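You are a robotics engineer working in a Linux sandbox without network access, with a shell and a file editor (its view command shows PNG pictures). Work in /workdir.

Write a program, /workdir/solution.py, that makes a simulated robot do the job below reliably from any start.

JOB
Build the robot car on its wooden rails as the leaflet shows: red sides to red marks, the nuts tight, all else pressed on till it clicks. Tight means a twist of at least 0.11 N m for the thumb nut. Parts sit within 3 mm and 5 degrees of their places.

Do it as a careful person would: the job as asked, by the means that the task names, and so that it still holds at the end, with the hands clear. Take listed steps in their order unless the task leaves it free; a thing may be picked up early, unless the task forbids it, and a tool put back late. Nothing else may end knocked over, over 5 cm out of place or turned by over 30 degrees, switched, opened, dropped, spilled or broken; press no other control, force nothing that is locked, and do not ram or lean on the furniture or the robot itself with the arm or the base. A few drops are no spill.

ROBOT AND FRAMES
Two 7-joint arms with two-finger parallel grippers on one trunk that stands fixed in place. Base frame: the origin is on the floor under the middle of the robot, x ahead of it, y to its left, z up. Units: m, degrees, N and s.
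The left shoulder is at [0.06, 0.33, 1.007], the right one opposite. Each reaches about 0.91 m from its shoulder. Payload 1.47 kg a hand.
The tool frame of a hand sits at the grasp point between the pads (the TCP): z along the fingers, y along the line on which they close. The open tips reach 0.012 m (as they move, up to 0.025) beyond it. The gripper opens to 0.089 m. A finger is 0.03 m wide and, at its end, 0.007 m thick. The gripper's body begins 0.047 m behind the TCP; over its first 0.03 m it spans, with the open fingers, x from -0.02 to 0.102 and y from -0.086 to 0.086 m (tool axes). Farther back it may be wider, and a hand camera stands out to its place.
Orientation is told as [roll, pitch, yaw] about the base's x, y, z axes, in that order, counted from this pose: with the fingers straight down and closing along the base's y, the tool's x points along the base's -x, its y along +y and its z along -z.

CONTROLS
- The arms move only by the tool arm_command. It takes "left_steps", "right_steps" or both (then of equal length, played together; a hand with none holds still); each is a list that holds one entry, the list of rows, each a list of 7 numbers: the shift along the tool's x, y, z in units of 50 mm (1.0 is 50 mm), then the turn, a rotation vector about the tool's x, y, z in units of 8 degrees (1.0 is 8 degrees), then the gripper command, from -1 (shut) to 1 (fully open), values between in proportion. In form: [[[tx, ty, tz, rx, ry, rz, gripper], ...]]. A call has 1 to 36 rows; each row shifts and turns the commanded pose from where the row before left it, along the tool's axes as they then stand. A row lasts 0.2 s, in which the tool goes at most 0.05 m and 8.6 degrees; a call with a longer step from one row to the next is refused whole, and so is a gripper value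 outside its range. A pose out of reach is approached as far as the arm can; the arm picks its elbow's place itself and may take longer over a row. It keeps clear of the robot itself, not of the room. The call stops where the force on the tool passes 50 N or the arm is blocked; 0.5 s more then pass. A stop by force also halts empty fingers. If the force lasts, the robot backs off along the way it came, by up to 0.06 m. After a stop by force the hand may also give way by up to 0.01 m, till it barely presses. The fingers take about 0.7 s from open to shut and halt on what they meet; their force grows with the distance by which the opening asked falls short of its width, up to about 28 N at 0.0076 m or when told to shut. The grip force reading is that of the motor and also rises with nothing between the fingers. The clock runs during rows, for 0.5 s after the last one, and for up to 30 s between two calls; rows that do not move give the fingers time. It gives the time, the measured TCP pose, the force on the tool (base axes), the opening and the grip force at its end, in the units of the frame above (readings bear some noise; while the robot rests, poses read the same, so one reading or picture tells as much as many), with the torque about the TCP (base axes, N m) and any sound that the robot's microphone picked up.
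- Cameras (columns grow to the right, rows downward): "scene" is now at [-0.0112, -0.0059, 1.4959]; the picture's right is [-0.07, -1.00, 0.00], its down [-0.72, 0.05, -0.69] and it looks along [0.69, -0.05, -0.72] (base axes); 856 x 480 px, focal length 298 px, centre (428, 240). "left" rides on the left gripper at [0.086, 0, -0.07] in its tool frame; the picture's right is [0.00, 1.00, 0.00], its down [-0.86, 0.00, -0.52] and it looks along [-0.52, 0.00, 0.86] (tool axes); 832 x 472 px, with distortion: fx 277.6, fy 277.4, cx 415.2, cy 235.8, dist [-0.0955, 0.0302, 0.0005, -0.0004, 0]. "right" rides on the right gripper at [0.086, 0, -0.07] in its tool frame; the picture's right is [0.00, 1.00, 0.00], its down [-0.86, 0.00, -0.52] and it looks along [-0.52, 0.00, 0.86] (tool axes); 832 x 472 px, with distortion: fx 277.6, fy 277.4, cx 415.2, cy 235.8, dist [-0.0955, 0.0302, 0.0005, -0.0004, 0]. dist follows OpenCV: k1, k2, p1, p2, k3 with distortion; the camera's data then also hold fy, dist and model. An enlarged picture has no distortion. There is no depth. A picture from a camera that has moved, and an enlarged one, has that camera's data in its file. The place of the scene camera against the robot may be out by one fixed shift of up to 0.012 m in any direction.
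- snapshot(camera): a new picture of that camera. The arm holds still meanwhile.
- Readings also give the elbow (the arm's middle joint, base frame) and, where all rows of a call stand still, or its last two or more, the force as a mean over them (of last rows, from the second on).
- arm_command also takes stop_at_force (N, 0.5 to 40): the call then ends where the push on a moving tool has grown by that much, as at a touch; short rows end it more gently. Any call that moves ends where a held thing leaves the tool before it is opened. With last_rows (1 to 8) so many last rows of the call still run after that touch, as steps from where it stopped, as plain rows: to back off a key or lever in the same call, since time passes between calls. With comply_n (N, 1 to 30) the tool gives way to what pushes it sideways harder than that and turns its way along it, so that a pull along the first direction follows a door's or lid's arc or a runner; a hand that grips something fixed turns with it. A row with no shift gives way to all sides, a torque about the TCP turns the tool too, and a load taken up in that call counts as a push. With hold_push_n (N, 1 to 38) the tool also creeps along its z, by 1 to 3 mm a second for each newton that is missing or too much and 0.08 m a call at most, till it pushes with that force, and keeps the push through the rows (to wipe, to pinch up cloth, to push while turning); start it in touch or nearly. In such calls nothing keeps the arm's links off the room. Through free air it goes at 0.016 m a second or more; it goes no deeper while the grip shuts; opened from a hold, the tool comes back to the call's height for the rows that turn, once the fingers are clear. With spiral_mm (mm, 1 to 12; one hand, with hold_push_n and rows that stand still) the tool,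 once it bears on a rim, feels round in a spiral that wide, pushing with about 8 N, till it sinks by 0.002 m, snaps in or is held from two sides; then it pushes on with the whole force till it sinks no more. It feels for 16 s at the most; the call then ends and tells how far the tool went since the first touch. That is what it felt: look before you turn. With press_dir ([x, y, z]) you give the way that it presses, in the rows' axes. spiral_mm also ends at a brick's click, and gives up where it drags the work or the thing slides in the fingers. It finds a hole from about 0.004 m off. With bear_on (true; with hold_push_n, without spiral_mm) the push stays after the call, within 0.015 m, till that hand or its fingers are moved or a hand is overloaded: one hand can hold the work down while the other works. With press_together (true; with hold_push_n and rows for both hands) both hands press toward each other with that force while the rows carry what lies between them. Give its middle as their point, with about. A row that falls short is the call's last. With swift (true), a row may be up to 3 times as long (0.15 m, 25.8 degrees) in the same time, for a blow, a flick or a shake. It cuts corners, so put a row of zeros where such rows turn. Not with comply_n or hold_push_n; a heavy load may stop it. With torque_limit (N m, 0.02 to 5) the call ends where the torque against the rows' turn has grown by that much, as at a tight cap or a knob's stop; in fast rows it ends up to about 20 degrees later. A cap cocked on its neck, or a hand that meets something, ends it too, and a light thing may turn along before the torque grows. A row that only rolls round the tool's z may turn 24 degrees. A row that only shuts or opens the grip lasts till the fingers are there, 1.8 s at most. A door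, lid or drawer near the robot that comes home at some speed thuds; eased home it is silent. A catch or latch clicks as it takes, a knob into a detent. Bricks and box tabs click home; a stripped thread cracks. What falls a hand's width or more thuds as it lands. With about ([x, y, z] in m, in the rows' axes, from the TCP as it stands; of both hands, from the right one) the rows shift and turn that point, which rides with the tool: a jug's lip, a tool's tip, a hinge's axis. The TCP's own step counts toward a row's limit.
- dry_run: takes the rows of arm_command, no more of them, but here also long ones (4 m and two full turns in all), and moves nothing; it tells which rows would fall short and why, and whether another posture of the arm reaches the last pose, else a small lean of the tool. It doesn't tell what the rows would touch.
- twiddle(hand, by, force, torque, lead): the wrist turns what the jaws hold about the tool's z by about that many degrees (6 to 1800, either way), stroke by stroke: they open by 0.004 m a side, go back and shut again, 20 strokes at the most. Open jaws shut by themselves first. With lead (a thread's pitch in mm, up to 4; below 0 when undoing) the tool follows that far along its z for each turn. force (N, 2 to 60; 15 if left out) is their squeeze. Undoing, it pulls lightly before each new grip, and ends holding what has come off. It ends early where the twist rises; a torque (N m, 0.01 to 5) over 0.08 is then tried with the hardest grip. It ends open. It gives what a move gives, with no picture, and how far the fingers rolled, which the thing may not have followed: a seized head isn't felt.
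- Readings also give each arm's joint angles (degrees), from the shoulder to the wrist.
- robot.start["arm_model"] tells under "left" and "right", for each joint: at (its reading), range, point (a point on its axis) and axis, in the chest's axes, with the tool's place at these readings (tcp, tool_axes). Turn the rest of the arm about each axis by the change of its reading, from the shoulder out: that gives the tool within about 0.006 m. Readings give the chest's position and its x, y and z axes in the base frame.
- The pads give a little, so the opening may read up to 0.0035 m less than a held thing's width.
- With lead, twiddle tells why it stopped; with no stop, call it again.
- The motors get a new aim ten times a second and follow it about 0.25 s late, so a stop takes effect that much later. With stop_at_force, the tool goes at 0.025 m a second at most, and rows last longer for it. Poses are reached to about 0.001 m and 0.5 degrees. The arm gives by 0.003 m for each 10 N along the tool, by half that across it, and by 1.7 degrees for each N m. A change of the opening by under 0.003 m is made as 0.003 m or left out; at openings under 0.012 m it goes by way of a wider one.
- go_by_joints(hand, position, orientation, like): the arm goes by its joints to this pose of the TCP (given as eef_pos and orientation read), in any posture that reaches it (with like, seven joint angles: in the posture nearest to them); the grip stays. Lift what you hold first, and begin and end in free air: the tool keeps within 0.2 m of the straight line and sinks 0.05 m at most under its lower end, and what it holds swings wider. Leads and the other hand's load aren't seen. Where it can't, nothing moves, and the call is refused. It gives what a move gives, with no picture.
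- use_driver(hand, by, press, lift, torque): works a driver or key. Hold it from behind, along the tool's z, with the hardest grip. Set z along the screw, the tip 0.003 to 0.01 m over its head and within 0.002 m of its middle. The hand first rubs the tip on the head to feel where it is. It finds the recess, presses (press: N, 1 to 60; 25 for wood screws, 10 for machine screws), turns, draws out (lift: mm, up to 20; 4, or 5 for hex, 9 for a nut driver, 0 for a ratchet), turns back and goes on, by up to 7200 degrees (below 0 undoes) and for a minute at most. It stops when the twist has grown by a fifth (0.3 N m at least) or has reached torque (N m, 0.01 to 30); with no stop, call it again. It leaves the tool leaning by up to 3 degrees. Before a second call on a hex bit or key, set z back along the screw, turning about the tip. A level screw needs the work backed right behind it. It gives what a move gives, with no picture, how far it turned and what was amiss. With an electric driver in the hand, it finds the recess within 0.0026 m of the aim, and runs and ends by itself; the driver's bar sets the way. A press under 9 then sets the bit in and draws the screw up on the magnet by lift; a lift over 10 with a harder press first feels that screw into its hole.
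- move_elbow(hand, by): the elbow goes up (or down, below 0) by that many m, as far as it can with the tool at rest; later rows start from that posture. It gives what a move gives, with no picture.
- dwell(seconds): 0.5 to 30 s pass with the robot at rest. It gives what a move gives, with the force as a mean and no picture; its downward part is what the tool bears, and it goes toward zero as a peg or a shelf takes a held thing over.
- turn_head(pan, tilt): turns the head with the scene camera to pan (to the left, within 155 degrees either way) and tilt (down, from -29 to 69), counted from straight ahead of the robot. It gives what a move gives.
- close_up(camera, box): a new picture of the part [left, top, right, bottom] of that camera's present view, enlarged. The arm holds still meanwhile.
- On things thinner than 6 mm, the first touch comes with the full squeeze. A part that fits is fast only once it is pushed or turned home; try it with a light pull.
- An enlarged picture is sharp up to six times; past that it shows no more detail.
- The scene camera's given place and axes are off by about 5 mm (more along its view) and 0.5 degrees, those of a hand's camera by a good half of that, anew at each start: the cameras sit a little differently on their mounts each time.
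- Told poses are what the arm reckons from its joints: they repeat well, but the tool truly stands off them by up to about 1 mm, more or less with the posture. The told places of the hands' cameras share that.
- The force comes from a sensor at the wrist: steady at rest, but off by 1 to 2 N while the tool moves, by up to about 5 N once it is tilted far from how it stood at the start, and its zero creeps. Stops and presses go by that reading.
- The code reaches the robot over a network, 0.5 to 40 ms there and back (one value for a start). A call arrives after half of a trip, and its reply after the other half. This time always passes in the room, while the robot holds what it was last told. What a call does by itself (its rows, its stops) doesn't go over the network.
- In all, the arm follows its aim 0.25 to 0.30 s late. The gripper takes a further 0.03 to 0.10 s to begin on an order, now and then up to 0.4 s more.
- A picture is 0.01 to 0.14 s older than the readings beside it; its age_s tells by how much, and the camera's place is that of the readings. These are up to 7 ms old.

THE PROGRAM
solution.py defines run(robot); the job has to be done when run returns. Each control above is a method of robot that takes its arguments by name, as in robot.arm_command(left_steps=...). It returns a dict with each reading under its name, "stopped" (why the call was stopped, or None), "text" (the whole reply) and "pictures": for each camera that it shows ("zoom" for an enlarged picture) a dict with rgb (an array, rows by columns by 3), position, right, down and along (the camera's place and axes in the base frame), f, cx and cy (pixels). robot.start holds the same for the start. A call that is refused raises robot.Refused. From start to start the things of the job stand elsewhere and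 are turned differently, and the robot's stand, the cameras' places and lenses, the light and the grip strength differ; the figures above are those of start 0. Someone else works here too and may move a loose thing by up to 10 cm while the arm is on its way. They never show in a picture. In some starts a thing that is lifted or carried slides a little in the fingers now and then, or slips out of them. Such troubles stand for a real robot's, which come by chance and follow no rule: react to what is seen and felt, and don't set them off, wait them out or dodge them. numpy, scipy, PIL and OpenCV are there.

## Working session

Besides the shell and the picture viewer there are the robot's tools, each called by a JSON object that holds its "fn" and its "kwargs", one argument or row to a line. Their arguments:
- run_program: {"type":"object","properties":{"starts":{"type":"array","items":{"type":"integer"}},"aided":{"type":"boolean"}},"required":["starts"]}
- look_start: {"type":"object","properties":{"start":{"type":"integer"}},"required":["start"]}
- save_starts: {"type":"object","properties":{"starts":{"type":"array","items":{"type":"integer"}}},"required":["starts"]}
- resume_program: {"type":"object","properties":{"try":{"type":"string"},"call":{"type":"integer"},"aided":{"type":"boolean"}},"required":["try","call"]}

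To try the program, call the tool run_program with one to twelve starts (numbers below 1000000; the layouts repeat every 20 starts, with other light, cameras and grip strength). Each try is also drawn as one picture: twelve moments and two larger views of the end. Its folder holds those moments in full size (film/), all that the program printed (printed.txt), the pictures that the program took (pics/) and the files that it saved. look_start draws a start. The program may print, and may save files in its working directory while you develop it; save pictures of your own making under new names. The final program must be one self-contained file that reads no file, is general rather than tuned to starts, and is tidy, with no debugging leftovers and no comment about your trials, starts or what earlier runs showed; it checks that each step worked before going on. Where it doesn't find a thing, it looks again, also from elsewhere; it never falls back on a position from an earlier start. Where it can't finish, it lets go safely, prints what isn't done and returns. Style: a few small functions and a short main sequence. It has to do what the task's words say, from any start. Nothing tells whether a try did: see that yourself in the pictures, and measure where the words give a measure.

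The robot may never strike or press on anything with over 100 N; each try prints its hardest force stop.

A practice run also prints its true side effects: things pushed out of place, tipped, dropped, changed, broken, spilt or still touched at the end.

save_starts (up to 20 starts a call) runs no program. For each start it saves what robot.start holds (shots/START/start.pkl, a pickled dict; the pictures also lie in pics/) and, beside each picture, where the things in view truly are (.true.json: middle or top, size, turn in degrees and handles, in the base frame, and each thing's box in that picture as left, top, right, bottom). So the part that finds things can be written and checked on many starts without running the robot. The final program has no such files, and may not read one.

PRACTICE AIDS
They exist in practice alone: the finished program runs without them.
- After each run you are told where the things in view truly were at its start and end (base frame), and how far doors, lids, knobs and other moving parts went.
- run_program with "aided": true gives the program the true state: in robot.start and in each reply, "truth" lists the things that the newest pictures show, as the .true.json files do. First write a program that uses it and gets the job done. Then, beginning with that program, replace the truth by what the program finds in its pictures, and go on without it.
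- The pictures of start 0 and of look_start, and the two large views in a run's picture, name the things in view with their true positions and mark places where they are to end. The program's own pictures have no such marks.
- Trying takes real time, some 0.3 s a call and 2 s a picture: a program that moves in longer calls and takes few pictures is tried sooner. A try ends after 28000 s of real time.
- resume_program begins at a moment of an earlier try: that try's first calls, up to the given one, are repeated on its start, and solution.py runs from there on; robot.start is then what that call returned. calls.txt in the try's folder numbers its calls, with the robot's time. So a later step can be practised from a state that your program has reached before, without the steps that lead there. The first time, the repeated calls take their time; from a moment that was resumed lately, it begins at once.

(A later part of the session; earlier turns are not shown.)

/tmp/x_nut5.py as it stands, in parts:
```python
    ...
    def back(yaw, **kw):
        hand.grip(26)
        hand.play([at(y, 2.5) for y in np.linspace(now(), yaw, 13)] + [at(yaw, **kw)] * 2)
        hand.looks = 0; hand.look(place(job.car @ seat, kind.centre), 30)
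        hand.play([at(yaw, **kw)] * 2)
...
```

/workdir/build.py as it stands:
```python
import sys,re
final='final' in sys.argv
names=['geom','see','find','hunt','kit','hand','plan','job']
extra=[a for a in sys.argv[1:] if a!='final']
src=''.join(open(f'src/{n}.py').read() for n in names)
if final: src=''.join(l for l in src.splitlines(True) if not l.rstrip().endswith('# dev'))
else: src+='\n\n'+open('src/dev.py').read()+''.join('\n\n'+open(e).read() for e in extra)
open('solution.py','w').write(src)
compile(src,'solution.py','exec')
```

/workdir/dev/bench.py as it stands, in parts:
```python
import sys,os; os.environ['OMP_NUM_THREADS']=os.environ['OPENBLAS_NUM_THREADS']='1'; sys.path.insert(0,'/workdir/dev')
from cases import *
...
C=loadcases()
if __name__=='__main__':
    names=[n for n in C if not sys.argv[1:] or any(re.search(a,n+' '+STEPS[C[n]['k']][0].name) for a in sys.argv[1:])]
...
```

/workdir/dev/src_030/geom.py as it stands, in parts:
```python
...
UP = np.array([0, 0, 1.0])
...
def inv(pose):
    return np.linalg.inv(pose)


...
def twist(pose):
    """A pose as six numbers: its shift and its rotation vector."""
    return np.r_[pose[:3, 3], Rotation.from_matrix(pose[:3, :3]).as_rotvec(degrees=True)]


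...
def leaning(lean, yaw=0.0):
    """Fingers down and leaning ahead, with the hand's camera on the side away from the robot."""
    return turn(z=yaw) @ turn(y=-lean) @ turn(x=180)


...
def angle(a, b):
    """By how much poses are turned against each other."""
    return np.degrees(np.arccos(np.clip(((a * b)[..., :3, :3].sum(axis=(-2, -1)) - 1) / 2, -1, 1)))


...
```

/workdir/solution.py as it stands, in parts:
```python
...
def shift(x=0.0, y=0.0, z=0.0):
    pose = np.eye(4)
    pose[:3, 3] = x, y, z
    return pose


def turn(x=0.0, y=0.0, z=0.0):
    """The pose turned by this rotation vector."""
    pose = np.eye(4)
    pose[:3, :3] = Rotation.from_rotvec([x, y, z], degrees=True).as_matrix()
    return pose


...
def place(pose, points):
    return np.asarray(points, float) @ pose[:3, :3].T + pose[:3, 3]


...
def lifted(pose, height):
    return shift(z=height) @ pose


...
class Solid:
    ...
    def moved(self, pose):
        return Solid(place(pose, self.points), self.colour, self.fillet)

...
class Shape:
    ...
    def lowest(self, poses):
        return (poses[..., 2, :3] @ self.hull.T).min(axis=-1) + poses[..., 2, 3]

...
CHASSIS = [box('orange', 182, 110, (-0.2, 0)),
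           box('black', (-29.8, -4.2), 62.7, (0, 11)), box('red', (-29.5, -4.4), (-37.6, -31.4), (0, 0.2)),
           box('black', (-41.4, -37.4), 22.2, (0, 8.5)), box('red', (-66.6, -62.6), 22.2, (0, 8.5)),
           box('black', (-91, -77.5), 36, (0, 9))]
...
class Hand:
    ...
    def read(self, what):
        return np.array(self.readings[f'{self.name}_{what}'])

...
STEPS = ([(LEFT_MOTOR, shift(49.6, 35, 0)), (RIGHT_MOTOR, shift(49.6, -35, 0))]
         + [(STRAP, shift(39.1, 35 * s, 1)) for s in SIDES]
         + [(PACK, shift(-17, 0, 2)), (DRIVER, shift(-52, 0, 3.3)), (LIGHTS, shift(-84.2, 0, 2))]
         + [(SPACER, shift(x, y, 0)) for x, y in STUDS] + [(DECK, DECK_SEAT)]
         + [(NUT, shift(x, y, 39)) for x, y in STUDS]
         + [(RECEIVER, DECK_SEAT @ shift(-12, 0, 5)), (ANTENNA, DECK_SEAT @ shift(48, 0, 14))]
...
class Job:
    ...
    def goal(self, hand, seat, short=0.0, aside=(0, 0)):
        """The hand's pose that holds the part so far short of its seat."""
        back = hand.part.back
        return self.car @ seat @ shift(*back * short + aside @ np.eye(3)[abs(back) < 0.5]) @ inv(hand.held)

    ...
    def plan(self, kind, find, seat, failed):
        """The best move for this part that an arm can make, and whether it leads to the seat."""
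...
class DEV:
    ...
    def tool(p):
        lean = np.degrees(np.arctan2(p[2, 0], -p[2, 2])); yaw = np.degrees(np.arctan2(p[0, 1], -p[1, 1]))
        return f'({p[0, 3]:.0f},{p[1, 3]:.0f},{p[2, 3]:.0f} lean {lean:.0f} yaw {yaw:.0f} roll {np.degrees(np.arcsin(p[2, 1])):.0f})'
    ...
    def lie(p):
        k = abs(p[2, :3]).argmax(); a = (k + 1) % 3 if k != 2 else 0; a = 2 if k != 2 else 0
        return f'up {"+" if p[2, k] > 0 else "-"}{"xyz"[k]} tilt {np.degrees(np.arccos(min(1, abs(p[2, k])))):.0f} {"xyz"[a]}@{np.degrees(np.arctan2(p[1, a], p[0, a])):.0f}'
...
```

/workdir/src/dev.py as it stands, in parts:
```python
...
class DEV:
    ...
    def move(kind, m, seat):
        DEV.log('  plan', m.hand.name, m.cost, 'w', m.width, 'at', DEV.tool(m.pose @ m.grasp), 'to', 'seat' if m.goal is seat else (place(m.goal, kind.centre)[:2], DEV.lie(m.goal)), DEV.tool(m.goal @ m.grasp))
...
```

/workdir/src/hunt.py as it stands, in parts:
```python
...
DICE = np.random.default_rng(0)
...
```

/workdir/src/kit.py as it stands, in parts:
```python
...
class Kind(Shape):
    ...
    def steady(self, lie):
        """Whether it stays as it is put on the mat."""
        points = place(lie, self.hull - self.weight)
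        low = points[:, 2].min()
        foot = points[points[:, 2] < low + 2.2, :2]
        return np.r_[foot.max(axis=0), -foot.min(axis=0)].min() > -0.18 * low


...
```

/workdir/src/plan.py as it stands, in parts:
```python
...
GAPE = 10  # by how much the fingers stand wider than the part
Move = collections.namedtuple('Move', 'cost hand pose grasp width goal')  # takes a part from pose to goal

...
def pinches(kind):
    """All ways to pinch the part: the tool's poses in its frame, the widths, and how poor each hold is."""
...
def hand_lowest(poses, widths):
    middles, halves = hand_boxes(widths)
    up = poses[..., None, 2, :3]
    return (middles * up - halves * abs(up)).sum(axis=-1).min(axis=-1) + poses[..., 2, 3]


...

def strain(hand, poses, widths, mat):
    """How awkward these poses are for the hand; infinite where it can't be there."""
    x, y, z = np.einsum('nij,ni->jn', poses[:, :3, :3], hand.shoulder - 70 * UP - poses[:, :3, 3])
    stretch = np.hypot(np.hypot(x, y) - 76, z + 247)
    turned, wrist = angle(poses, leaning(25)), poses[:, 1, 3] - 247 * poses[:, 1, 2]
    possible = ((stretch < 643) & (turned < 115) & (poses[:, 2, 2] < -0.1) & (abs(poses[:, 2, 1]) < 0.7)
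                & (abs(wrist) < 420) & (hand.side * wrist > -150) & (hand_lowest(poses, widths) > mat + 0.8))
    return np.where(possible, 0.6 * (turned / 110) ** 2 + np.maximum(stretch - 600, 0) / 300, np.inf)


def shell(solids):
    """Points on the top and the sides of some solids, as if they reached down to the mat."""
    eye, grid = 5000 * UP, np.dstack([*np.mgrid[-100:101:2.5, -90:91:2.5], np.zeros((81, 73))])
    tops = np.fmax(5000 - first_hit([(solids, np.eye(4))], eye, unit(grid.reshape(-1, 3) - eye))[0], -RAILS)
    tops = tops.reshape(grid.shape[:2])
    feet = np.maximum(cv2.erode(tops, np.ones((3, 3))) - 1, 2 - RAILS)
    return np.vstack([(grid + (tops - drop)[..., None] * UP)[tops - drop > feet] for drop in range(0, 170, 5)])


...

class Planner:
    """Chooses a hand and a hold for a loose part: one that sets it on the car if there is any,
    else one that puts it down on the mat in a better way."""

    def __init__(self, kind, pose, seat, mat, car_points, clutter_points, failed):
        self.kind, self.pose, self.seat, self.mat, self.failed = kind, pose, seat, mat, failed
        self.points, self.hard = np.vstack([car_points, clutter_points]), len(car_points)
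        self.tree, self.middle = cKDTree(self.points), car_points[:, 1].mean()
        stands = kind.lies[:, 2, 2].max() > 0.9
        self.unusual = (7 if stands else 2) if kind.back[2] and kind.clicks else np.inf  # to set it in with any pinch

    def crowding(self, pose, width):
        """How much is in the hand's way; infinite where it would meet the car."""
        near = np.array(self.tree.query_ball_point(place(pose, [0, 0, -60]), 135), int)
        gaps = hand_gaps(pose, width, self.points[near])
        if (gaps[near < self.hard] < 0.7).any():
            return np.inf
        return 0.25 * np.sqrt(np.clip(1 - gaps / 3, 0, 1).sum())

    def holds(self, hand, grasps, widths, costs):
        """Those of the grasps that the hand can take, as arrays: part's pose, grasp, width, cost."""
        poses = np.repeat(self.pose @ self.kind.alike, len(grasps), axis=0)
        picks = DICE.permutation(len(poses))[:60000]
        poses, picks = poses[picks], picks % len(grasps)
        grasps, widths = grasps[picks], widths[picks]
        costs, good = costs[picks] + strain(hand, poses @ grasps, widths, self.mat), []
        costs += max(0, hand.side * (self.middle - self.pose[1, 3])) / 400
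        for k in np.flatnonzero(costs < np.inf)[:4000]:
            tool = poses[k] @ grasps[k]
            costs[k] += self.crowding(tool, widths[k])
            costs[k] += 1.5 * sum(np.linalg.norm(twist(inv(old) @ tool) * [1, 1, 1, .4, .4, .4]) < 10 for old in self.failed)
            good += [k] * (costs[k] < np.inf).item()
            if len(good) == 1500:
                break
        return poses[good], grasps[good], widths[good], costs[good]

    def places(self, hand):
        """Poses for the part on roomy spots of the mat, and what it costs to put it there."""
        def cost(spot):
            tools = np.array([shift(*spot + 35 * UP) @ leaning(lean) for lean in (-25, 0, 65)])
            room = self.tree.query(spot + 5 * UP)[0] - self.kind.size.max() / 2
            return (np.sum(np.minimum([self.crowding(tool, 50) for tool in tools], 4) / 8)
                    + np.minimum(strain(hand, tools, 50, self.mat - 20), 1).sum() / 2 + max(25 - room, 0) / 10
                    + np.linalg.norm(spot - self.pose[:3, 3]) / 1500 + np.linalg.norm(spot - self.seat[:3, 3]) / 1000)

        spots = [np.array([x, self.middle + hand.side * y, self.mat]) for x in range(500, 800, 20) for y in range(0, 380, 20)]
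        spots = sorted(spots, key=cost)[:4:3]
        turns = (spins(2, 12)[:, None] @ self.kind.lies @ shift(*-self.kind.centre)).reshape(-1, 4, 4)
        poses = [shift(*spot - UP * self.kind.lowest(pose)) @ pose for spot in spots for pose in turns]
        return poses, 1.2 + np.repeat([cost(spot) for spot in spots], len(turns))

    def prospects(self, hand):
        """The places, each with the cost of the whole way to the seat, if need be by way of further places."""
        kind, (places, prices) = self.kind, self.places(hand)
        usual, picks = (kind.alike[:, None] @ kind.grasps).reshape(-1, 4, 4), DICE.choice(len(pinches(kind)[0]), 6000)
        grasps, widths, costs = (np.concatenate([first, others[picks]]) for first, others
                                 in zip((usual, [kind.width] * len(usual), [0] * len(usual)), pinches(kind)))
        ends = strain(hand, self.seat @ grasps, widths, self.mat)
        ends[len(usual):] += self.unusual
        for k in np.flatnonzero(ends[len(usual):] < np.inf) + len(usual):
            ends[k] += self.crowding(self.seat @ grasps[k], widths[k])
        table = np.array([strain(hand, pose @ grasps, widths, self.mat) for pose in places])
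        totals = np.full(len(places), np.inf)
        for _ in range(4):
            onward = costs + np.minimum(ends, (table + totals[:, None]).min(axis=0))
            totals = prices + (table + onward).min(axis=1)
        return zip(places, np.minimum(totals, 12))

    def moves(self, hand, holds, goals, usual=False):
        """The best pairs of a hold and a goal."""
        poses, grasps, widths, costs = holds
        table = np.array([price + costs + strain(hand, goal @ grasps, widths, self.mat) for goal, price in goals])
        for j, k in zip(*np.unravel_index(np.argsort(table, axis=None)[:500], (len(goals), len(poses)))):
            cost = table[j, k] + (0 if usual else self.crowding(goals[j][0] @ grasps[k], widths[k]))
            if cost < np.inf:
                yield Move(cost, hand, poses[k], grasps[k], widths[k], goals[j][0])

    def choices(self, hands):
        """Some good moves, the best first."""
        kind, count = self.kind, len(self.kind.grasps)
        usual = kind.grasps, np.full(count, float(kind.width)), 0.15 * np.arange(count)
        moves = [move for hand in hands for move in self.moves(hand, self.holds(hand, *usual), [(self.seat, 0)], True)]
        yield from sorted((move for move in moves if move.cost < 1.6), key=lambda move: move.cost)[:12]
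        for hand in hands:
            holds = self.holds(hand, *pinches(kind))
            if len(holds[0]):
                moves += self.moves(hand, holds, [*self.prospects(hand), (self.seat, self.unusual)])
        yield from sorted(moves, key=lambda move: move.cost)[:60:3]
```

```bash
cd /workdir; python3 - <<'E'
s=open('src/plan.py').read()
s=s.replace("""                moves += self.moves(hand, holds, [*self.prospects(hand), (self.seat, self.unusual)])
""","""                moves += self.moves(hand, holds, self.prospects(hand))
                moves += self.moves(hand, holds, [(self.seat, self.unusual)])
""")
s=s.replace("        return zip(places, np.minimum(totals, 12))\n","        return list(zip(places, np.minimum(totals, 12)))\n")
s=s.replace("""        table = np.array([price + costs + strain(hand, goal @ grasps, widths, self.mat) for goal, price in goals])
        for j, k in zip(*np.unravel_index(np.argsort(table, axis=None)[:500], (len(goals), len(poses)))):
            cost = table[j, k] + (0 if usual else self.crowding(goals[j][0] @ grasps[k], widths[k]))
            if cost < np.inf:
""","""        table = np.array([price + costs + strain(hand, goal @ grasps, widths, self.mat) for goal, price in goals])
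        for j, k in np.argwhere(table < np.inf)[np.argsort(table[table < np.inf])[:500]]:
            cost = table[j, k] + (0 if usual else self.crowding(goals[j][0] @ grasps[k], widths[k]))
            if cost < np.inf:
""")
open('src/plan.py','w').write(s)
E
python3 build.py; cat > dev/t_graph.py <<'E'
import sys,os,time; os.environ['OMP_NUM_THREADS']=os.environ['OPENBLAS_NUM_THREADS']='1'; sys.path.insert(0,'/workdir')
from solution import *
from multiprocessing import Pool
class H:
    def __init__(s,side): s.side=side; s.name='left' if side>0 else 'right'; s.shoulder=np.array([60,330*side,1007])
hands=[H(1),H(-1)]; car=shift(716.5,-55,784); mat=751
ground=np.array([(x,y,756) for x in range(480,880,4) for y in range(-500,390,4) if not (545<x<850 and -410<y<300)],float)
def one(a):
    k,li,yaw=a; kind,seat=STEPS[k]; side=-1 if seat[1,3]<=0 else 1
    pts=place(car,shell(CHASSIS+[s.moved(st) for kk,st in STEPS[:k] for s in kk.solids]))
    pose=shift(700,-55+side*150,0)@turn(z=yaw)@kind.lies[li]@shift(*-kind.centre); pose=lifted(pose,mat-kind.lowest(pose))
    out=f'{kind.name:13s} {DEV.lie(pose):22s}'; t=time.time()
    for n in range(6):
        P=Planner(kind,pose,car@seat,mat,pts,ground,[]); m=next(P.choices(hands),None)
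        if m is None: return out+' NONE'
        lean=lambda p: DEV.tool(p).split('lean')[1].replace(' yaw ','/').replace(' roll ','/')[:-1].strip()
        out+=f' | {m.cost:.1f} w{m.width:.0f} {lean(m.pose@m.grasp)}>{lean(m.goal@m.grasp)} '+('seat' if m.goal is P.seat else DEV.lie(m.goal).replace('tilt 0 ','')[3:])
        if m.goal is P.seat: break
        pose=m.goal
    else: out+=' LOOP'
    return out+f' t{time.time()-t:.0f}'
if __name__=='__main__':
    ks=[int(a) for a in sys.argv[1:]]
    rng=np.random.default_rng(1)
    jobs=[(k,li,rng.uniform(0,360)) for k in ks for li in range(len(STEPS[k][0].lies))]
    with Pool(2) as P_:
        for l in P_.imap(one,jobs): print(l,flush=True)
E
time python3 dev/t_graph.py 6 17 5 11
```

```text
headlight bar up -z tilt 0 x@-176    | 12.1 w76 30/4/-0>30/-0/-0 -z x@180 | 12.1 w76 15/-0/-0>15/-0/-0 -z x@180 | 12.1 w76 15/-0/-0>15/-0/-0 -z x@180 | 12.1 w76 15/-0/-0>15/-0/-0 -z x@180 | 12.1 w76 15/-0/-0>15/-0/-0 -z x@180 | 12.1 w76 15/-0/-0>15/-0/-0 -z x@180 LOOP t84
headlight bar up -x tilt 0 z@-18     | 12.2 w76 0/-18/0>0/0/0 -x z@0 | 3.7 w76 -30/0/0>60/0/0 seat t26
headlight bar up +x tilt 0 z@-128    | 12.2 w23 15/-38/0>15/-0/0 +x z@-90 | 12.1 w23 15/-0/0>15/-0/0 +x z@-90 | 12.1 w23 15/-0/0>15/-0/0 +x z@-90 | 12.1 w23 15/-0/0>15/-0/0 +x z@-90 | 12.1 w23 15/-0/0>15/-0/0 +x z@-90 | 12.1 w23 15/-0/0>15/-0/0 +x z@-90 LOOP t72
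antenna       up +y tilt 0 z@-108    | 5.7 w11 0/-108/0>0/-30/0 -x z@-30 | 2.9 w8 -15/-30/0>75/0/0 seat t20
antenna       up -y tilt 0 z@-158    | 5.6 w8 -0/22/-0>-0/90/0 -x z@-90 | 3.2 w8 -30/-90/0>60/0/0 seat t17
antenna       up -x tilt 0 z@152     | 5.8 w8 -0/-28/0>-0/90/0 -x z@-90 | 3.8 w7 -15/-90/0>75/0/0 seat t12
antenna       up +x tilt 0 z@118     | 5.8 w8 -0/-62/-0>-0/-90/0 -x z@90 | 5.6 w8 15/90/0>15/-30/0 -x z@-30 | 3.0 w8 -30/-30/0>60/0/0 seat t21
motor driver  up +z tilt 0 x@147     | 2.0 w14 15/57/0>15/-30/0 +z x@60 | 0.2 w42 20/60/0>20/-0/0 seat t20
motor driver  up -z tilt 0 x@-162    | 4.5 w28 -30/-72/-0>60/-0/0 -y z@-0 | 2.2 w14 -15/-0/0>75/90/0 +z x@0 | 0.0 w42 20/-0/0>20/-0/0 seat t27
motor driver  up +y tilt 0 z@-80     | 2.4 w14 -30/-80/0>60/-30/0 +z x@60 | 0.2 w42 20/60/0>20/-0/0 seat t15
motor driver  up -y tilt 0 z@1       | 3.8 w14 0/1/0>0/-0/0 -y z@-0 | 2.2 w14 -15/-0/0>75/90/0 +z x@0 | 0.0 w42 20/-0/0>20/-0/0 seat t25
upper deck    up +z tilt 0 x@-166    | 2.8 w31 15/14/0>15/-90/0 +z x@90 | 0.4 w31 25/90/0>25/-0/0 seat t20
upper deck    up -z tilt 0 x@119     | 12.3 w31 15/-61/-0>15/-0/-0 -z x@180 | 12.1 w31 15/-0/-0>15/-0/-0 -z x@180 | 12.1 w31 15/-0/-0>15/-0/-0 -z x@180 | 12.1 w31 15/-0/-0>15/-0/-0 -z x@180 | 12.1 w31 15/-0/-0>15/-0/-0 -z x@180 | 12.1 w31 15/-0/-0>15/-0/-0 -z x@180 LOOP t46
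real	3m43.763s
user	5m0.768s
sys	0m8.217s
```

```bash
cd /workdir; python3 - <<'E'
s=open('src/plan.py').read()
a=s.index('    def holds(self, hand'); b=s.index('    def places(self, hand)')
s=s[:a]+s[b:]
a=s.index('    def prospects(self, hand)')
s=s[:a]+'''    def prospects(self, hand):
        """The places, each with the cost of the whole way to the seat, if need be by way of further places."""
        kind, (places, prices) = self.kind, self.places(hand)
        grasps, widths, costs = pinches(kind)
        odds = 8.0 ** sum(hand_lowest(lie @ grasps, widths) > kind.lowest(lie) + 0.8 for lie in kind.lies)
        picks, usual = DICE.choice(len(odds), 2500, p=odds / odds.sum()), (kind.alike[:, None] @ kind.grasps).reshape(-1, 4, 4)
        grasps = np.vstack([grasps[picks], usual])
        widths, costs = np.r_[widths[picks], [kind.width] * len(usual)], np.r_[costs[picks], [0] * len(usual)]
        ends = strain(hand, self.seat @ grasps, widths, self.mat)
        ends[:len(picks)] += self.unusual
        for k in np.flatnonzero(ends[:len(picks)] < np.inf):
            ends[k] += self.crowding(self.seat @ grasps[k], widths[k])
        table = np.array([strain(hand, pose @ grasps, widths, self.mat) for pose in places])
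        totals = np.full(len(places), np.inf)
        for _ in range(4):
            onward = costs + np.minimum(ends, (table + totals[:, None]).min(axis=0))
            totals = prices + (table + onward).min(axis=1)
        return [(pose, total) for pose, total in zip(places, totals) if total < np.inf]

    def moves(self, hand, holds, goals, usual=False):
        """The best moves that take the part with one of these holds to one of these goals."""
        picks = DICE.permutation(len(holds[0]) * len(self.kind.alike))[:80000]
        poses = self.pose @ self.kind.alike[picks // len(holds[0])]
        grasps, widths, costs = (values[picks % len(holds[0])] for values in holds)
        costs += strain(hand, poses @ grasps, widths, self.mat) + max(0, hand.side * (self.middle - self.pose[1, 3])) / 400
        poses, grasps, widths, costs = (values[costs < np.inf][:5000] for values in (poses, grasps, widths, costs))
        table = np.array([price + costs + strain(hand, goal @ grasps, widths, self.mat) for goal, price in goals])
        moves, bounds = [], table.min(axis=0)
        for k in np.argsort(bounds):
            if bounds[k] == np.inf or len(moves) == 30 and bounds[k] > moves[-1].cost:
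                break
            tool, goal = poses[k] @ grasps[k], goals[table[:, k].argmin()][0]
            cost = bounds[k] + self.crowding(tool, widths[k])
            cost += 1.5 * sum(np.linalg.norm(twist(inv(old) @ tool) * [1, 1, 1, .4, .4, .4]) < 10 for old in self.failed)
            if cost < np.inf and not usual:
                cost += self.crowding(goal @ grasps[k], widths[k])
            if cost < np.inf:
                moves = cheapest(moves + [Move(cost, hand, poses[k], grasps[k], widths[k], goal)])[:30]
        return moves

    def choices(self, hands):
        """Some good moves, the best first."""
        kind, count = self.kind, len(self.kind.grasps)
        usual = kind.grasps, np.full(count, float(kind.width)), 0.15 * np.arange(count)
        moves = [move for hand in hands for move in self.moves(hand, usual, [(self.seat, 0)], True)]
        yield from cheapest(move for move in moves if move.cost < 1.6)[:12]
        for hand in hands:
            moves += self.moves(hand, pinches(kind), [*self.prospects(hand), (self.seat, self.unusual)])
        yield from cheapest(moves)[::3]
'''
s=s.replace('''        stands = kind.lies[:, 2, 2].max() > 0.9
        self.unusual = (7 if stands else 2) if kind.back[2] and kind.clicks else np.inf  # to set it in with any pinch
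''','''        stands = kind.laid_out is kind
        self.unusual = (7 if stands else 2) if kind.back[2] and kind.clicks else np.inf  # to set it in with any pinch
''')
s=s.replace('''class Planner:''','''def cheapest(moves):
    return sorted(moves, key=lambda move: move.cost)


class Planner:''')
open('src/plan.py','w').write(s)
s=open('src/kit.py').read()
s=s.replace("> -0.18 * low","> -0.17 * low")
open('src/kit.py','w').write(s)
E
python3 build.py; time python3 dev/t_graph.py 6 17 5
```

```text
headlight bar up -z tilt 0 x@-176    NONE
headlight bar up -x tilt 0 z@-18     NONE
headlight bar up +x tilt 0 z@-128    NONE
antenna       up +y tilt 0 z@-108    | 4.0 w7 -15/-108/0>75/0/0 seat t12
antenna       up -y tilt 0 z@-158    | 5.7 w8 -0/22/-0>-0/-90/0 -x z@90 | 4.2 w7 -15/90/0>75/0/0 seat t18
antenna       up -x tilt 0 z@152     | 6.4 w7 -0/-28/0>-0/-90/0 -x z@90 | 3.8 w8 -15/90/0>75/0/0 seat t16
antenna       up +x tilt 0 z@118     | 5.8 w8 -0/-62/-0>-0/-90/0 -x z@90 | 4.1 w7 -15/90/0>75/0/0 seat t23
motor driver  up +z tilt 0 x@147     | 2.0 w14 30/57/0>30/-60/0 +z x@30 | 0.0 w42 20/30/0>20/-0/0 seat t14
motor driver  up -z tilt 0 x@-162    | 4.5 w28 -30/-72/-0>60/-0/0 -y z@-0 | 3.0 w14 -15/-0/0>75/60/0 +z x@-30 | 0.0 w42 20/-30/0>20/-0/0 seat t20
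motor driver  up +y tilt 0 z@-80     | 2.6 w14 -45/-80/0>45/-60/0 +z x@30 | 0.0 w42 20/30/0>20/-0/0 seat t19
motor driver  up -y tilt 0 z@1       | 3.7 w14 0/1/0>0/-0/0 -y z@-0 | 3.0 w14 -15/-0/0>75/60/0 +z x@-30 | 0.0 w42 20/-30/0>20/-0/0 seat t22
real	1m47.976s
user	2m6.045s
sys	0m1.286s
```

```bash
cd /workdir; cat > /tmp/t.py <<'E'
import sys; sys.path.insert(0,'/workdir/dev')
from t_graph import *
kind,seat=STEPS[6]
print(kind.weight, kind.lowest(np.eye(4)))
pts=place(car,shell(CHASSIS+[s.moved(st) for kk,st in STEPS[:6] for s in kk.solids]))
pose=shift(700,-205,0)@kind.lies[1]@shift(*-kind.centre); pose=lifted(pose,mat-kind.lowest(pose))
P=Planner(kind,pose,car@seat,mat,pts,ground,[]); h=hands[1]
g,w,c=pinches(kind)
e=strain(h,P.seat@g,w,mat); ok=e<np.inf
for lie in list(kind.lies)+[np.eye(4)]:
    f=(hand_lowest(lie@g,w)>kind.lowest(lie)+.8)
    idx=np.flatnonzero(f&ok); cr=np.array([P.crowding(P.seat@g[k],w[k]) for k in idx[:3000]])
    print(DEV.lie(lie),f.sum(),len(idx),(cr<np.inf).sum(), sorted({DEV.tool(P.seat@g[k]).split('lean')[1] for k,x in zip(idx,cr) if x<np.inf})[:12])
pl,pr=P.places(h); print(pl[0][:3,3],pl[-1][:3,3],pr[[0,-1]])
E
python3 /tmp/t.py
```

```text
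[-0.83 -0.   13.09] 0.0
up -z tilt 0 x@0 2489 0 0 []
up -x tilt 0 z@0 1013 34 2 [' 60 yaw 0 roll 0)']
up +x tilt 0 z@-180 2289 0 0 []
up +z tilt 0 x@0 4883 3338 1211 [' -0 yaw -90 roll 0)', ' -15 yaw -90 roll 0)', ' -15 yaw 0 roll 0)', ' -15 yaw 90 roll 0)', ' -30 yaw -90 roll 0)', ' -45 yaw -90 roll 0)', ' 0 yaw 0 roll 0)', ' 0 yaw 90 roll 0)', ' 15 yaw -90 roll 0)', ' 15 yaw 0 roll 0)', ' 15 yaw 90 roll 0)', ' 30 yaw 0 roll 0)']
[ 621.67 -195.    774.  ] [ 629.96 -240.75  759.3 ] [1.54 1.57]
```

```bash
cd /workdir; python3 - <<'E'
s=open('src/plan.py').read()
old=s[s.index("        odds = 8.0 **"):s.index("        grasps = np.vstack([grasps[picks], usual])")]
new='''        uses = sum(hand_lowest(lie @ grasps, widths) > kind.lowest(lie) + 0.8 for lie in kind.lies)
        odds = (8.0 ** uses - 1) * np.where(strain(hand, self.seat @ grasps, widths, self.mat) < np.inf, 4, 1)
        picks = DICE.choice(len(odds), min(np.count_nonzero(odds), 2500), replace=False, p=odds / odds.sum())
        usual = (kind.alike[:, None] @ kind.grasps).reshape(-1, 4, 4)
'''
s=s.replace(old,new)
open('src/plan.py','w').write(s)
s=open('src/kit.py').read()
s=s.replace("> -0.17 * low","> -0.16 * low")
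open('src/kit.py','w').write(s)
E
python3 build.py; time python3 dev/t_graph.py 6 0 2 4 7 12 16 18
```

```text
headlight bar up +z tilt 0 x@-176    | 2.3 w13 15/-86/0>15/60/0 +z x@-30 | 0.0 w76 25/-30/0>25/-0/0 seat t34
headlight bar up -z tilt 0 x@-18     | 7.1 w76 30/-18/0>30/-30/0 -z x@-30 | 5.3 w76 -30/-30/0>60/90/0 +x z@90 | 3.9 w23 15/-0/-0>15/30/-0 +x z@120 | 3.9 w76 15/-60/0>15/0/0 +x z@180 | 2.1 w76 60/0/0>-30/-30/0 +z x@-30 | 0.0 w76 25/-30/0>25/-0/0 seat t93
headlight bar up -x tilt 0 z@52      | 4.9 w23 0/-38/-0>0/30/-0 -x z@120 | 4.8 w76 -0/-60/0>-0/-0/0 -x z@180 | 2.9 w76 60/-0/0>-30/-90/0 +z x@90 | 0.4 w76 25/90/0>25/-0/0 seat t56
headlight bar up +x tilt 0 z@162     | 3.8 w76 15/-18/0>15/0/0 +x z@180 | 2.1 w76 60/0/0>-30/-30/0 +z x@-30 | 0.0 w76 25/-30/0>25/-0/0 seat t34
left motor    up +z tilt 0 x@112     | 1.9 w63 15/22/0>15/-60/0 +z x@30 | 0.1 w19 25/30/0>25/-0/0 seat t22
left motor    up -z tilt 0 x@152     | 4.2 w19 60/-28/-0>-30/30/0 +x z@-150 | 2.1 w19 60/30/0>-30/30/0 +z x@30 | 0.1 w19 25/30/0>25/-0/0 seat t21
left motor    up +y tilt 0 z@-152    | 4.4 w22 60/-62/0>-30/30/0 -x z@-60 | 2.1 w19 -30/-60/0>60/0/0 +z x@0 | 0.1 w19 25/-0/0>25/-0/0 seat t27
left motor    up -x tilt 0 z@147     | 2.7 w19 75/-33/0>-15/90/0 +z x@-90 | 0.5 w19 25/-90/0>25/-0/0 seat t10
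left motor    up +x tilt 0 z@18      | 4.0 w22 15/-72/-0>15/30/-0 +x z@120 | 2.2 w19 60/-60/0>-30/30/0 +z x@30 | 0.1 w19 25/30/0>25/-0/0 seat t17
strap         up +z tilt 0 x@10      | 0.1 w31 25/10/0>25/-0/0 seat t0
strap         up -z tilt 0 x@-89     | 4.6 w12 60/1/-0>-30/30/-0 +y z@-150 | 2.2 w12 60/30/-0>-30/60/0 +z x@-30 | 0.1 w31 25/-30/0>25/-0/0 seat t30
strap         up +y tilt 0 z@104     | 2.5 w12 60/-76/-0>-30/60/0 +z x@-30 | 0.1 w31 25/-30/0>25/-0/0 seat t17
strap         up -y tilt 0 z@-151    | 4.1 w12 15/29/-0>15/-0/-0 +y z@180 | 2.2 w12 60/-0/-0>-30/60/0 +z x@-30 | 0.1 w31 25/-30/0>25/-0/0 seat t21
strap         up -x tilt 0 z@-76     | 4.5 w31 15/-76/0>15/30/0 -x z@30 | 2.2 w31 -30/30/0>60/0/0 +z x@0 | 0.1 w31 25/-0/0>25/-0/0 seat t21
strap         up +x tilt 0 z@-71     | 4.3 w31 15/-71/0>15/30/0 -x z@30 | 2.2 w31 -30/30/0>60/0/0 +z x@0 | 0.1 w31 25/-0/0>25/-0/0 seat t27
power pack    up +z tilt 0 x@163     | 2.2 w19 30/73/0>30/-60/0 +z x@30 | 0.0 w56 25/30/0>25/-0/0 seat t29
power pack    up -z tilt 0 x@48      | 4.3 w19 -15/-42/0>75/-0/0 +y z@-0 | 3.6 w19 30/-0/0>30/-0/0 +y z@-0 | 3.6 w19 30/-0/0>30/-0/0 +y z@-0 | 3.6 w19 15/-0/0>15/-0/0 +y z@-0 | 3.6 w19 15/-0/0>15/-0/0 +y z@-0 | 3.6 w19 30/-0/0>30/-0/0 +y z@-0 LOOP t106
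power pack    up +y tilt 0 z@55      | 3.8 w19 30/55/0>30/-0/0 +y z@-0 | 3.6 w19 30/-0/0>30/-0/0 +y z@-0 | 3.6 w19 30/-0/0>30/-0/0 +y z@-0 | 3.6 w19 30/-0/0>30/-0/0 +y z@-0 | 3.6 w19 30/-0/0>30/-0/0 +y z@-0 | 3.6 w19 30/-0/0>30/-0/0 +y z@-0 LOOP t94
power pack    up -y tilt 0 z@163     | 2.1 w19 60/-17/-0>-30/-60/0 +z x@30 | 0.0 w56 25/30/0>25/-0/0 seat t15
power pack    up -x tilt 0 z@94      | 3.2 w56 -15/94/0>75/0/0 +z x@0 | 0.0 w56 25/-0/0>25/-0/0 seat t13
power pack    up +x tilt 0 z@90      | 3.2 w56 -15/90/0>75/90/0 +z x@-90 | 1.8 w19 30/-0/0>30/60/0 +z x@-30 | 0.0 w56 25/-30/0>25/-0/0 seat t27
spacer        up +z tilt 0 x@101     | 0.1 w12 30/-4/0>30/-0/0 seat t0
spacer        up -z tilt 0 x@175     | 0.1 w12 30/-5/-0>30/-0/0 seat t0
spacer        up +y tilt 0 z@-97     | 3.2 w12 -30/83/0>60/-30/0 +z x@60 | 0.1 w12 30/0/0>30/-0/0 seat t8
spacer        up -y tilt 0 z@76      | 3.4 w12 -30/76/0>60/-60/0 +z x@120 | 0.1 w12 30/-0/0>30/-0/0 seat t6
spacer        up -x tilt 0 z@-99     | 3.1 w12 45/-99/-0>-45/60/0 +z x@-30 | 0.1 w12 30/-0/0>30/-0/0 seat t7
spacer        up +x tilt 0 z@15      | 3.0 w12 45/15/-0>-45/60/0 +z x@60 | 0.1 w12 30/0/0>30/-0/0 seat t9
thumb nut     up +z tilt 0 x@100     | 0.1 w18 32/-5/0>32/-0/0 seat t0
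thumb nut     up -z tilt 0 x@58      NONE
thumb nut     up +y tilt 0 z@-101    NONE
thumb nut     up -y tilt 0 z@-84     NONE
thumb nut     up -x tilt 0 z@42      NONE
thumb nut     up +x tilt 0 z@44      NONE
receiver      up +z tilt 0 x@-80     | 0.3 w24 25/-80/0>25/-0/0 seat t0
receiver      up -z tilt 0 x@-139    | 4.0 w24 60/41/-0>-30/-30/0 +x z@150 | 1.9 w24 60/-30/0>-30/-30/0 +z x@-30 | 0.0 w24 25/-30/0>25/-0/0 seat t29
receiver      up +y tilt 0 z@-120    | 2.3 w45 60/60/-0>-30/-60/0 +z x@30 | 0.0 w24 25/30/0>25/-0/0 seat t18
receiver      up -y tilt 0 z@104     | 4.0 w21 60/14/0>-30/-30/-0 -x z@60 | 2.5 w24 -15/60/0>75/0/0 +z x@0 | 0.0 w24 25/-0/0>25/-0/0 seat t23
receiver      up -x tilt 0 z@-170    | 2.0 w24 75/10/-0>-15/0/0 +z x@0 | 0.0 w24 25/-0/0>25/-0/0 seat t17
receiver      up +x tilt 0 z@-15     | 3.6 w24 15/-15/0>15/-30/0 -x z@-30 | 1.9 w24 -30/-30/0>60/0/0 +z x@0 | 0.0 w24 25/-0/0>25/-0/0 seat t25
left wheel    up +z tilt 0 x@22      | 1.0 w62 0/112/25>0/90/25 seat t0
left wheel    up -z tilt 0 x@-129    | 2.5 w38 15/51/-0>30/-30/0 +z x@-30 | 0.6 w62 0/60/10>0/90/25 seat t44
left wheel    up +y tilt 0 z@-143    | 2.4 w62 75/-8/-0>-15/-0/0 +z x@-90 | 0.5 w62 -0/-0/-5>0/90/25 seat t40
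left wheel    up -y tilt 0 z@-57     | 2.7 w62 -30/63/0>60/-0/0 +z x@-90 | 0.5 w62 -0/-0/-5>0/90/25 seat t8
left wheel    up -x tilt 0 z@94      | 2.8 w38 30/-86/0>30/60/0 +z x@-120 | 0.5 w62 -0/-30/-5>0/90/25 seat t9
left wheel    up +x tilt 0 z@122     | 0.5 w62 0/32/10>0/90/25 seat t0
real	8m16.434s
user	11m59.460s
sys	0m20.456s
```

```bash
cd /workdir; cat > /tmp/t.py <<'E'
import sys; sys.path.insert(0,'/workdir/dev')
from t_graph import *
kind,seat=STEPS[12]
g,w,c=pinches(kind)
F={DEV.lie(lie)[3:5]:(hand_lowest(lie@g,w)>kind.lowest(lie)+.8) for lie in kind.lies}
for a in F: print(a,{b:int((F[a]&F[b]).sum()) for b in F})
print(np.unique(w.round(),return_counts=True))
for n in np.flatnonzero(F['+z']&(abs(abs(g[:,2,2])-.707)<.01))[:6]: print(twist(g[n]),w[n],c[n],{b:round(float(hand_lowest(l@g[n],w[n])-kind.lowest(l)),1) for b,l in zip(F,kind.lies)})
E
python3 /tmp/t.py
```

```text
+z {'+z': 704, '-z': 0, '+y': 0, '-y': 0, '-x': 0, '+x': 0}
-z {'+z': 0, '-z': 338, '+y': 0, '-y': 0, '-x': 0, '+x': 0}
+y {'+z': 0, '-z': 0, '+y': 928, '-y': 0, '-x': 0, '+x': 0}
-y {'+z': 0, '-z': 0, '+y': 0, '-y': 964, '-x': 0, '+x': 0}
-x {'+z': 0, '-z': 0, '+y': 0, '-y': 0, '-x': 958, '+x': 0}
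+x {'+z': 0, '-z': 0, '+y': 0, '-y': 0, '-x': 0, '+x': 935}
(array([ 8., 12., 18.]), array([   12,  5086, 10388]))
[ -6.97   0.    33.82 166.3   -0.    68.88] 17.908203125 0.5719622422502845 {'+z': 6.7, '-z': -255.4, '+y': -77.0, '-y': -77.0, '-x': -18.0, '+x': -242.6}
[ -6.12   0.    32.97 166.3   -0.    68.88] 17.908203125 0.5133303736442849 {'+z': 5.8, '-z': -254.5, '+y': -77.0, '-y': -77.0, '-x': -18.8, '+x': -241.8}
[ -5.28   0.    32.13 166.3   -0.    68.88] 17.908203125 0.47761221264817016 {'+z': 5.0, '-z': -253.7, '+y': -77.0, '-y': -77.0, '-x': -19.7, '+x': -240.9}
[ -4.43   0.    31.28 166.3   -0.    68.88] 17.908203125 0.4267693938447386 {'+z': 4.1, '-z': -252.8, '+y': -77.0, '-y': -77.0, '-x': -20.5, '+x': -240.1}
[ -3.58   0.    30.43 166.3   -0.    68.88] 17.908203125 0.41038778967072265 {'+z': 3.3, '-z': -252.0, '+y': -77.0, '-y': -77.0, '-x': -21.4, '+x': -239.2}
[ -2.73   0.    29.58 166.3   -0.    68.88] 17.908203125 0.41038778967072265 {'+z': 2.4, '-z': -251.1, '+y': -77.0, '-y': -77.0, '-x': -22.2, '+x': -238.4}
```

```bash
cd /workdir; python3 - <<'E'
s=open('src/plan.py').read()
a=s.index('def strain('); b=s.index('def shell(')
s=s[:a]+'''def strain(hand, poses, widths, floor, play=0):
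    """How awkward these poses are for the hand; infinite where it can't be there.

    With play, the floor may halt it that much short of a pose.
    """
    turned, wrist = angle(poses, leaning(25)), poses[:, 1, 3] - 247 * poses[:, 1, 2]
    some = np.flatnonzero((turned < 115) & (poses[:, 2, 2] < -0.1) & (abs(poses[:, 2, 1]) < 0.7)
                          & (abs(wrist) < 420) & (hand.side * wrist > -150))
    costs, poses = np.full(len(poses), np.inf), poses[some]
    x, y, z = np.einsum('nij,ni->jn', poses[:, :3, :3], hand.shoulder - 70 * UP - poses[:, :3, 3])
    stretch = np.hypot(np.hypot(x, y) - 76, z + 247)
    short = np.maximum(floor + 0.8 - hand_lowest(poses, np.broadcast_to(widths, costs.shape)[some]), 0)
    costs[some] = np.where((stretch < 643) & (short <= play),
                           0.6 * (turned[some] / 110) ** 2 + np.maximum(stretch - 600, 0) / 300 + short / 5, np.inf)
    return costs


'''+s[b:]
s=s.replace('''        table = np.array([strain(hand, pose @ grasps, widths, self.mat) for pose in places])
''','''        takes, puts = (np.array([strain(hand, pose @ grasps, widths, self.mat, play) for pose in places]) for play in (0, DROP))
''').replace("np.minimum(ends, (table + totals[:, None])","np.minimum(ends, (puts + totals[:, None])").replace("prices + (table + onward)","prices + (takes + onward)")
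s=s.replace("strain(hand, goal @ grasps, widths, self.mat) for goal, price in goals","strain(hand, goal @ grasps, widths, self.mat, DROP) for goal, price in goals")
s=s.replace("Move = collections","DROP = 8  # from this high at most, a part is let go over the mat\nMove = collections")
s=s.replace("> kind.lowest(lie) + 0.8 for lie in kind.lies)","> kind.lowest(lie) + 0.8 - drop for lie in kind.lies for drop in (0, DROP))").replace("(8.0 ** uses - 1)","(4.0 ** uses - 1)")
open('src/plan.py','w').write(s)
E
python3 build.py; cat > /tmp/t.py <<'E'
import sys; sys.path.insert(0,'/workdir/dev')
from t_graph import *
kind,seat=STEPS[4]
pts=place(car,shell(CHASSIS+[s.moved(st) for kk,st in STEPS[:4] for s in kk.solids]))
pose=shift(620,-195,0)@turn(z=90)@kind.lies[2]@shift(*-kind.centre); pose=lifted(pose,mat-kind.lowest(pose)); print(DEV.lie(pose))
P=Planner(kind,pose,car@seat,mat,pts,ground,[]); h=hands[1]
t=time.time(); pr=P.prospects(h); print(time.time()-t)
for p,c in pr:
    if DEV.lie(p)[3:5] in('+y','+z'): print(DEV.lie(p)[3:],place(p,kind.centre).round(),round(c,1),end='; ')
print()
for goals in pr,[x for x in pr if x[0][2,2]>.9]:
  for m in P.moves(h,pinches(kind),goals)[:30:6]: print(round(m.cost,2),DEV.tool(m.pose@m.grasp),DEV.tool(m.goal@m.grasp),DEV.lie(m.goal),P.crowding(m.pose@m.grasp,m.width),P.crowding(m.goal@m.grasp,m.width))
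E
python3 /tmp/t.py
```

```text
up +y tilt 0 z@-0
20.207892417907715
+z tilt 0 x@0 [ 600. -175.  765.] 1.5; +y tilt 0 z@-90 [ 600. -175.  779.] 3.9; +z tilt 0 x@30 [ 600. -175.  765.] 1.5; +y tilt 0 z@-60 [ 600. -175.  779.] 3.7; +z tilt 0 x@60 [ 600. -175.  765.] 1.7; +y tilt 0 z@-30 [ 600. -175.  779.] 3.6; +z tilt 0 x@90 [ 600. -175.  765.] 1.9; +y tilt 0 z@-0 [ 600. -175.  779.] 3.6; +z tilt 0 x@120 [ 600. -175.  765.] 3.4; +y tilt 0 z@30 [ 600. -175.  779.] 3.6; +z tilt 0 x@150 [ 600. -175.  765.] 3.5; +y tilt 0 z@60 [ 600. -175.  779.] 3.7; +z tilt 0 x@180 [ 600. -175.  765.] 3.7; +y tilt 0 z@90 [ 600. -175.  779.] 3.9; +z tilt 0 x@-150 [ 600. -175.  765.] 3.5; +y tilt 0 z@120 [ 600. -175.  779.] 3.7; +z tilt 0 x@-120 [ 600. -175.  765.] 3.4; +y tilt 0 z@150 [ 600. -175.  779.] 3.6; +z tilt 0 x@-90 [ 600. -175.  765.] 1.9; +y tilt 0 z@180 [ 600. -175.  779.] 3.5; +z tilt 0 x@-60 [ 600. -175.  765.] 1.7; +y tilt 0 z@-150 [ 600. -175.  779.] 3.6; +z tilt 0 x@-30 [ 600. -175.  765.] 1.5; +y tilt 0 z@-120 [ 600. -175.  779.] 3.7; +z tilt 0 x@0 [ 600. -215.  765.] 1.5; +y tilt 0 z@-90 [ 600. -215.  779.] 3.9; +z tilt 0 x@30 [ 600. -215.  765.] 1.6; +y tilt 0 z@-60 [ 600. -215.  779.] 3.7; +z tilt 0 x@60 [ 600. -215.  765.] 1.7; +y tilt 0 z@-30 [ 600. -215.  779.] 3.6; +z tilt 0 x@90 [ 600. -215.  765.] 1.9; +y tilt 0 z@-0 [ 600. -215.  779.] 3.6; +z tilt 0 x@120 [ 600. -215.  765.] 3.4; +y tilt 0 z@30 [ 600. -215.  779.] 3.7; +z tilt 0 x@150 [ 600. -215.  765.] 3.6; +y tilt 0 z@60 [ 600. -215.  779.] 3.7; +z tilt 0 x@180 [ 600. -215.  765.] 3.7; +y tilt 0 z@90 [ 600. -215.  779.] 3.9; +z tilt 0 x@-150 [ 600. -215.  765.] 3.5; +y tilt 0 z@120 [ 600. -215.  779.] 3.7; +z tilt 0 x@-120 [ 600. -215.  765.] 3.4; +y tilt 0 z@150 [ 600. -215.  779.] 3.6; +z tilt 0 x@-90 [ 600.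 -215.  765.] 1.9; +y tilt 0 z@180 [ 600. -215.  779.] 3.6; +z tilt 0 x@-60 [ 600. -215.  765.] 1.7; +y tilt 0 z@-150 [ 600. -215.  779.] 3.6; +z tilt 0 x@-30 [ 600. -215.  765.] 1.6; +y tilt 0 z@-120 [ 600. -215.  779.] 3.7; 
3.6 (619,-195,785 lean 30 yaw -0 roll 0) (599,-175,785 lean 30 yaw -0 roll 0) up +y tilt 0 z@-0 0.0 0.0
3.63 (616,-195,788 lean 15 yaw -0 roll 0) (596,-175,788 lean 15 yaw -0 roll 0) up +y tilt 0 z@-0 0.0 0.0
3.64 (618,-195,783 lean 15 yaw -0 roll 0) (598,-175,783 lean 15 yaw -0 roll 0) up +y tilt 0 z@-0 0.0 0.0
3.65 (617,-195,782 lean 30 yaw -0 roll 0) (597,-175,782 lean 30 yaw -0 roll 0) up +y tilt 0 z@-0 0.0 0.0
3.66 (614,-195,784 lean 15 yaw -0 roll 0) (594,-175,784 lean 15 yaw -0 roll 0) up +y tilt 0 z@-0 0.0 0.0
```

```bash
cd /workdir; cat > /tmp/t.py <<'E'
import sys; sys.path.insert(0,'/workdir/dev')
from t_graph import *
kind,seat=STEPS[4]
pts=place(car,shell(CHASSIS+[s.moved(st) for kk,st in STEPS[:4] for s in kk.solids]))
g,w,c=pinches(kind); h=hands[1]
for x,y in (620,-195),(600,-175),(600,-215):
    pose=shift(x,y,0)@turn(z=90)@kind.lies[2]@shift(*-kind.centre); pose=lifted(pose,mat-kind.lowest(pose))
    P=Planner(kind,pose,car@seat,mat,pts,ground,[])
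    a=strain(h,pose@g,w,mat)
    for yaw in -90,-60,0,60,90:
        up=shift(600,-215,mat)@turn(z=yaw); b=strain(h,up@g,w,mat,DROP); idx=np.flatnonzero((a+b)<np.inf)
        print(x,y,yaw,(a<np.inf).sum(),len(idx),collections.Counter((DEV.tool(pose@g[k]).split('lean')[1],P.crowding(pose@g[k],w[k])<np.inf,P.crowding(up@g[k],w[k])<np.inf) for k in idx))
E
python3 /tmp/t.py
```

```text
620 -195 -90 13434 0 Counter()
620 -195 -60 13434 0 Counter()
620 -195 0 13434 211 Counter({(' -15 yaw -0 roll 0)', np.True_, False): 207, (' -30 yaw -0 roll 0)', np.True_, False): 4})
620 -195 60 13434 211 Counter({(' -15 yaw -0 roll 0)', np.True_, np.True_): 207, (' -30 yaw -0 roll 0)', np.True_, np.True_): 4})
620 -195 90 13434 211 Counter({(' -15 yaw -0 roll 0)', np.True_, np.True_): 207, (' -30 yaw -0 roll 0)', np.True_, np.True_): 4})
600 -175 -90 13994 0 Counter()
600 -175 -60 13994 0 Counter()
600 -175 0 13994 362 Counter({(' -15 yaw -0 roll 0)', np.True_, False): 185, (' -30 yaw -0 roll 0)', np.True_, False): 116, (' -30 yaw -0 roll 0)', False, False): 39, (' -15 yaw -0 roll 0)', False, False): 22})
600 -175 60 13994 362 Counter({(' -15 yaw -0 roll 0)', np.True_, np.True_): 185, (' -30 yaw -0 roll 0)', np.True_, np.True_): 116, (' -30 yaw -0 roll 0)', False, np.True_): 39, (' -15 yaw -0 roll 0)', False, np.True_): 22})
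600 -175 90 13994 362 Counter({(' -15 yaw -0 roll 0)', np.True_, np.True_): 185, (' -30 yaw -0 roll 0)', np.True_, np.True_): 116, (' -30 yaw -0 roll 0)', False, np.True_): 39, (' -15 yaw -0 roll 0)', False, np.True_): 22})
600 -215 -90 13452 0 Counter()
600 -215 -60 13452 0 Counter()
600 -215 0 13452 446 Counter({(' -30 yaw -0 roll 0)', np.True_, False): 231, (' -15 yaw -0 roll 0)', np.True_, False): 207, (' -30 yaw -0 roll 0)', np.True_, np.True_): 8})
600 -215 60 13452 446 Counter({(' -30 yaw -0 roll 0)', np.True_, np.True_): 239, (' -15 yaw -0 roll 0)', np.True_, np.True_): 207})
600 -215 90 13452 446 Counter({(' -30 yaw -0 roll 0)', np.True_, np.True_): 239, (' -15 yaw -0 roll 0)', np.True_, np.True_): 207})
```

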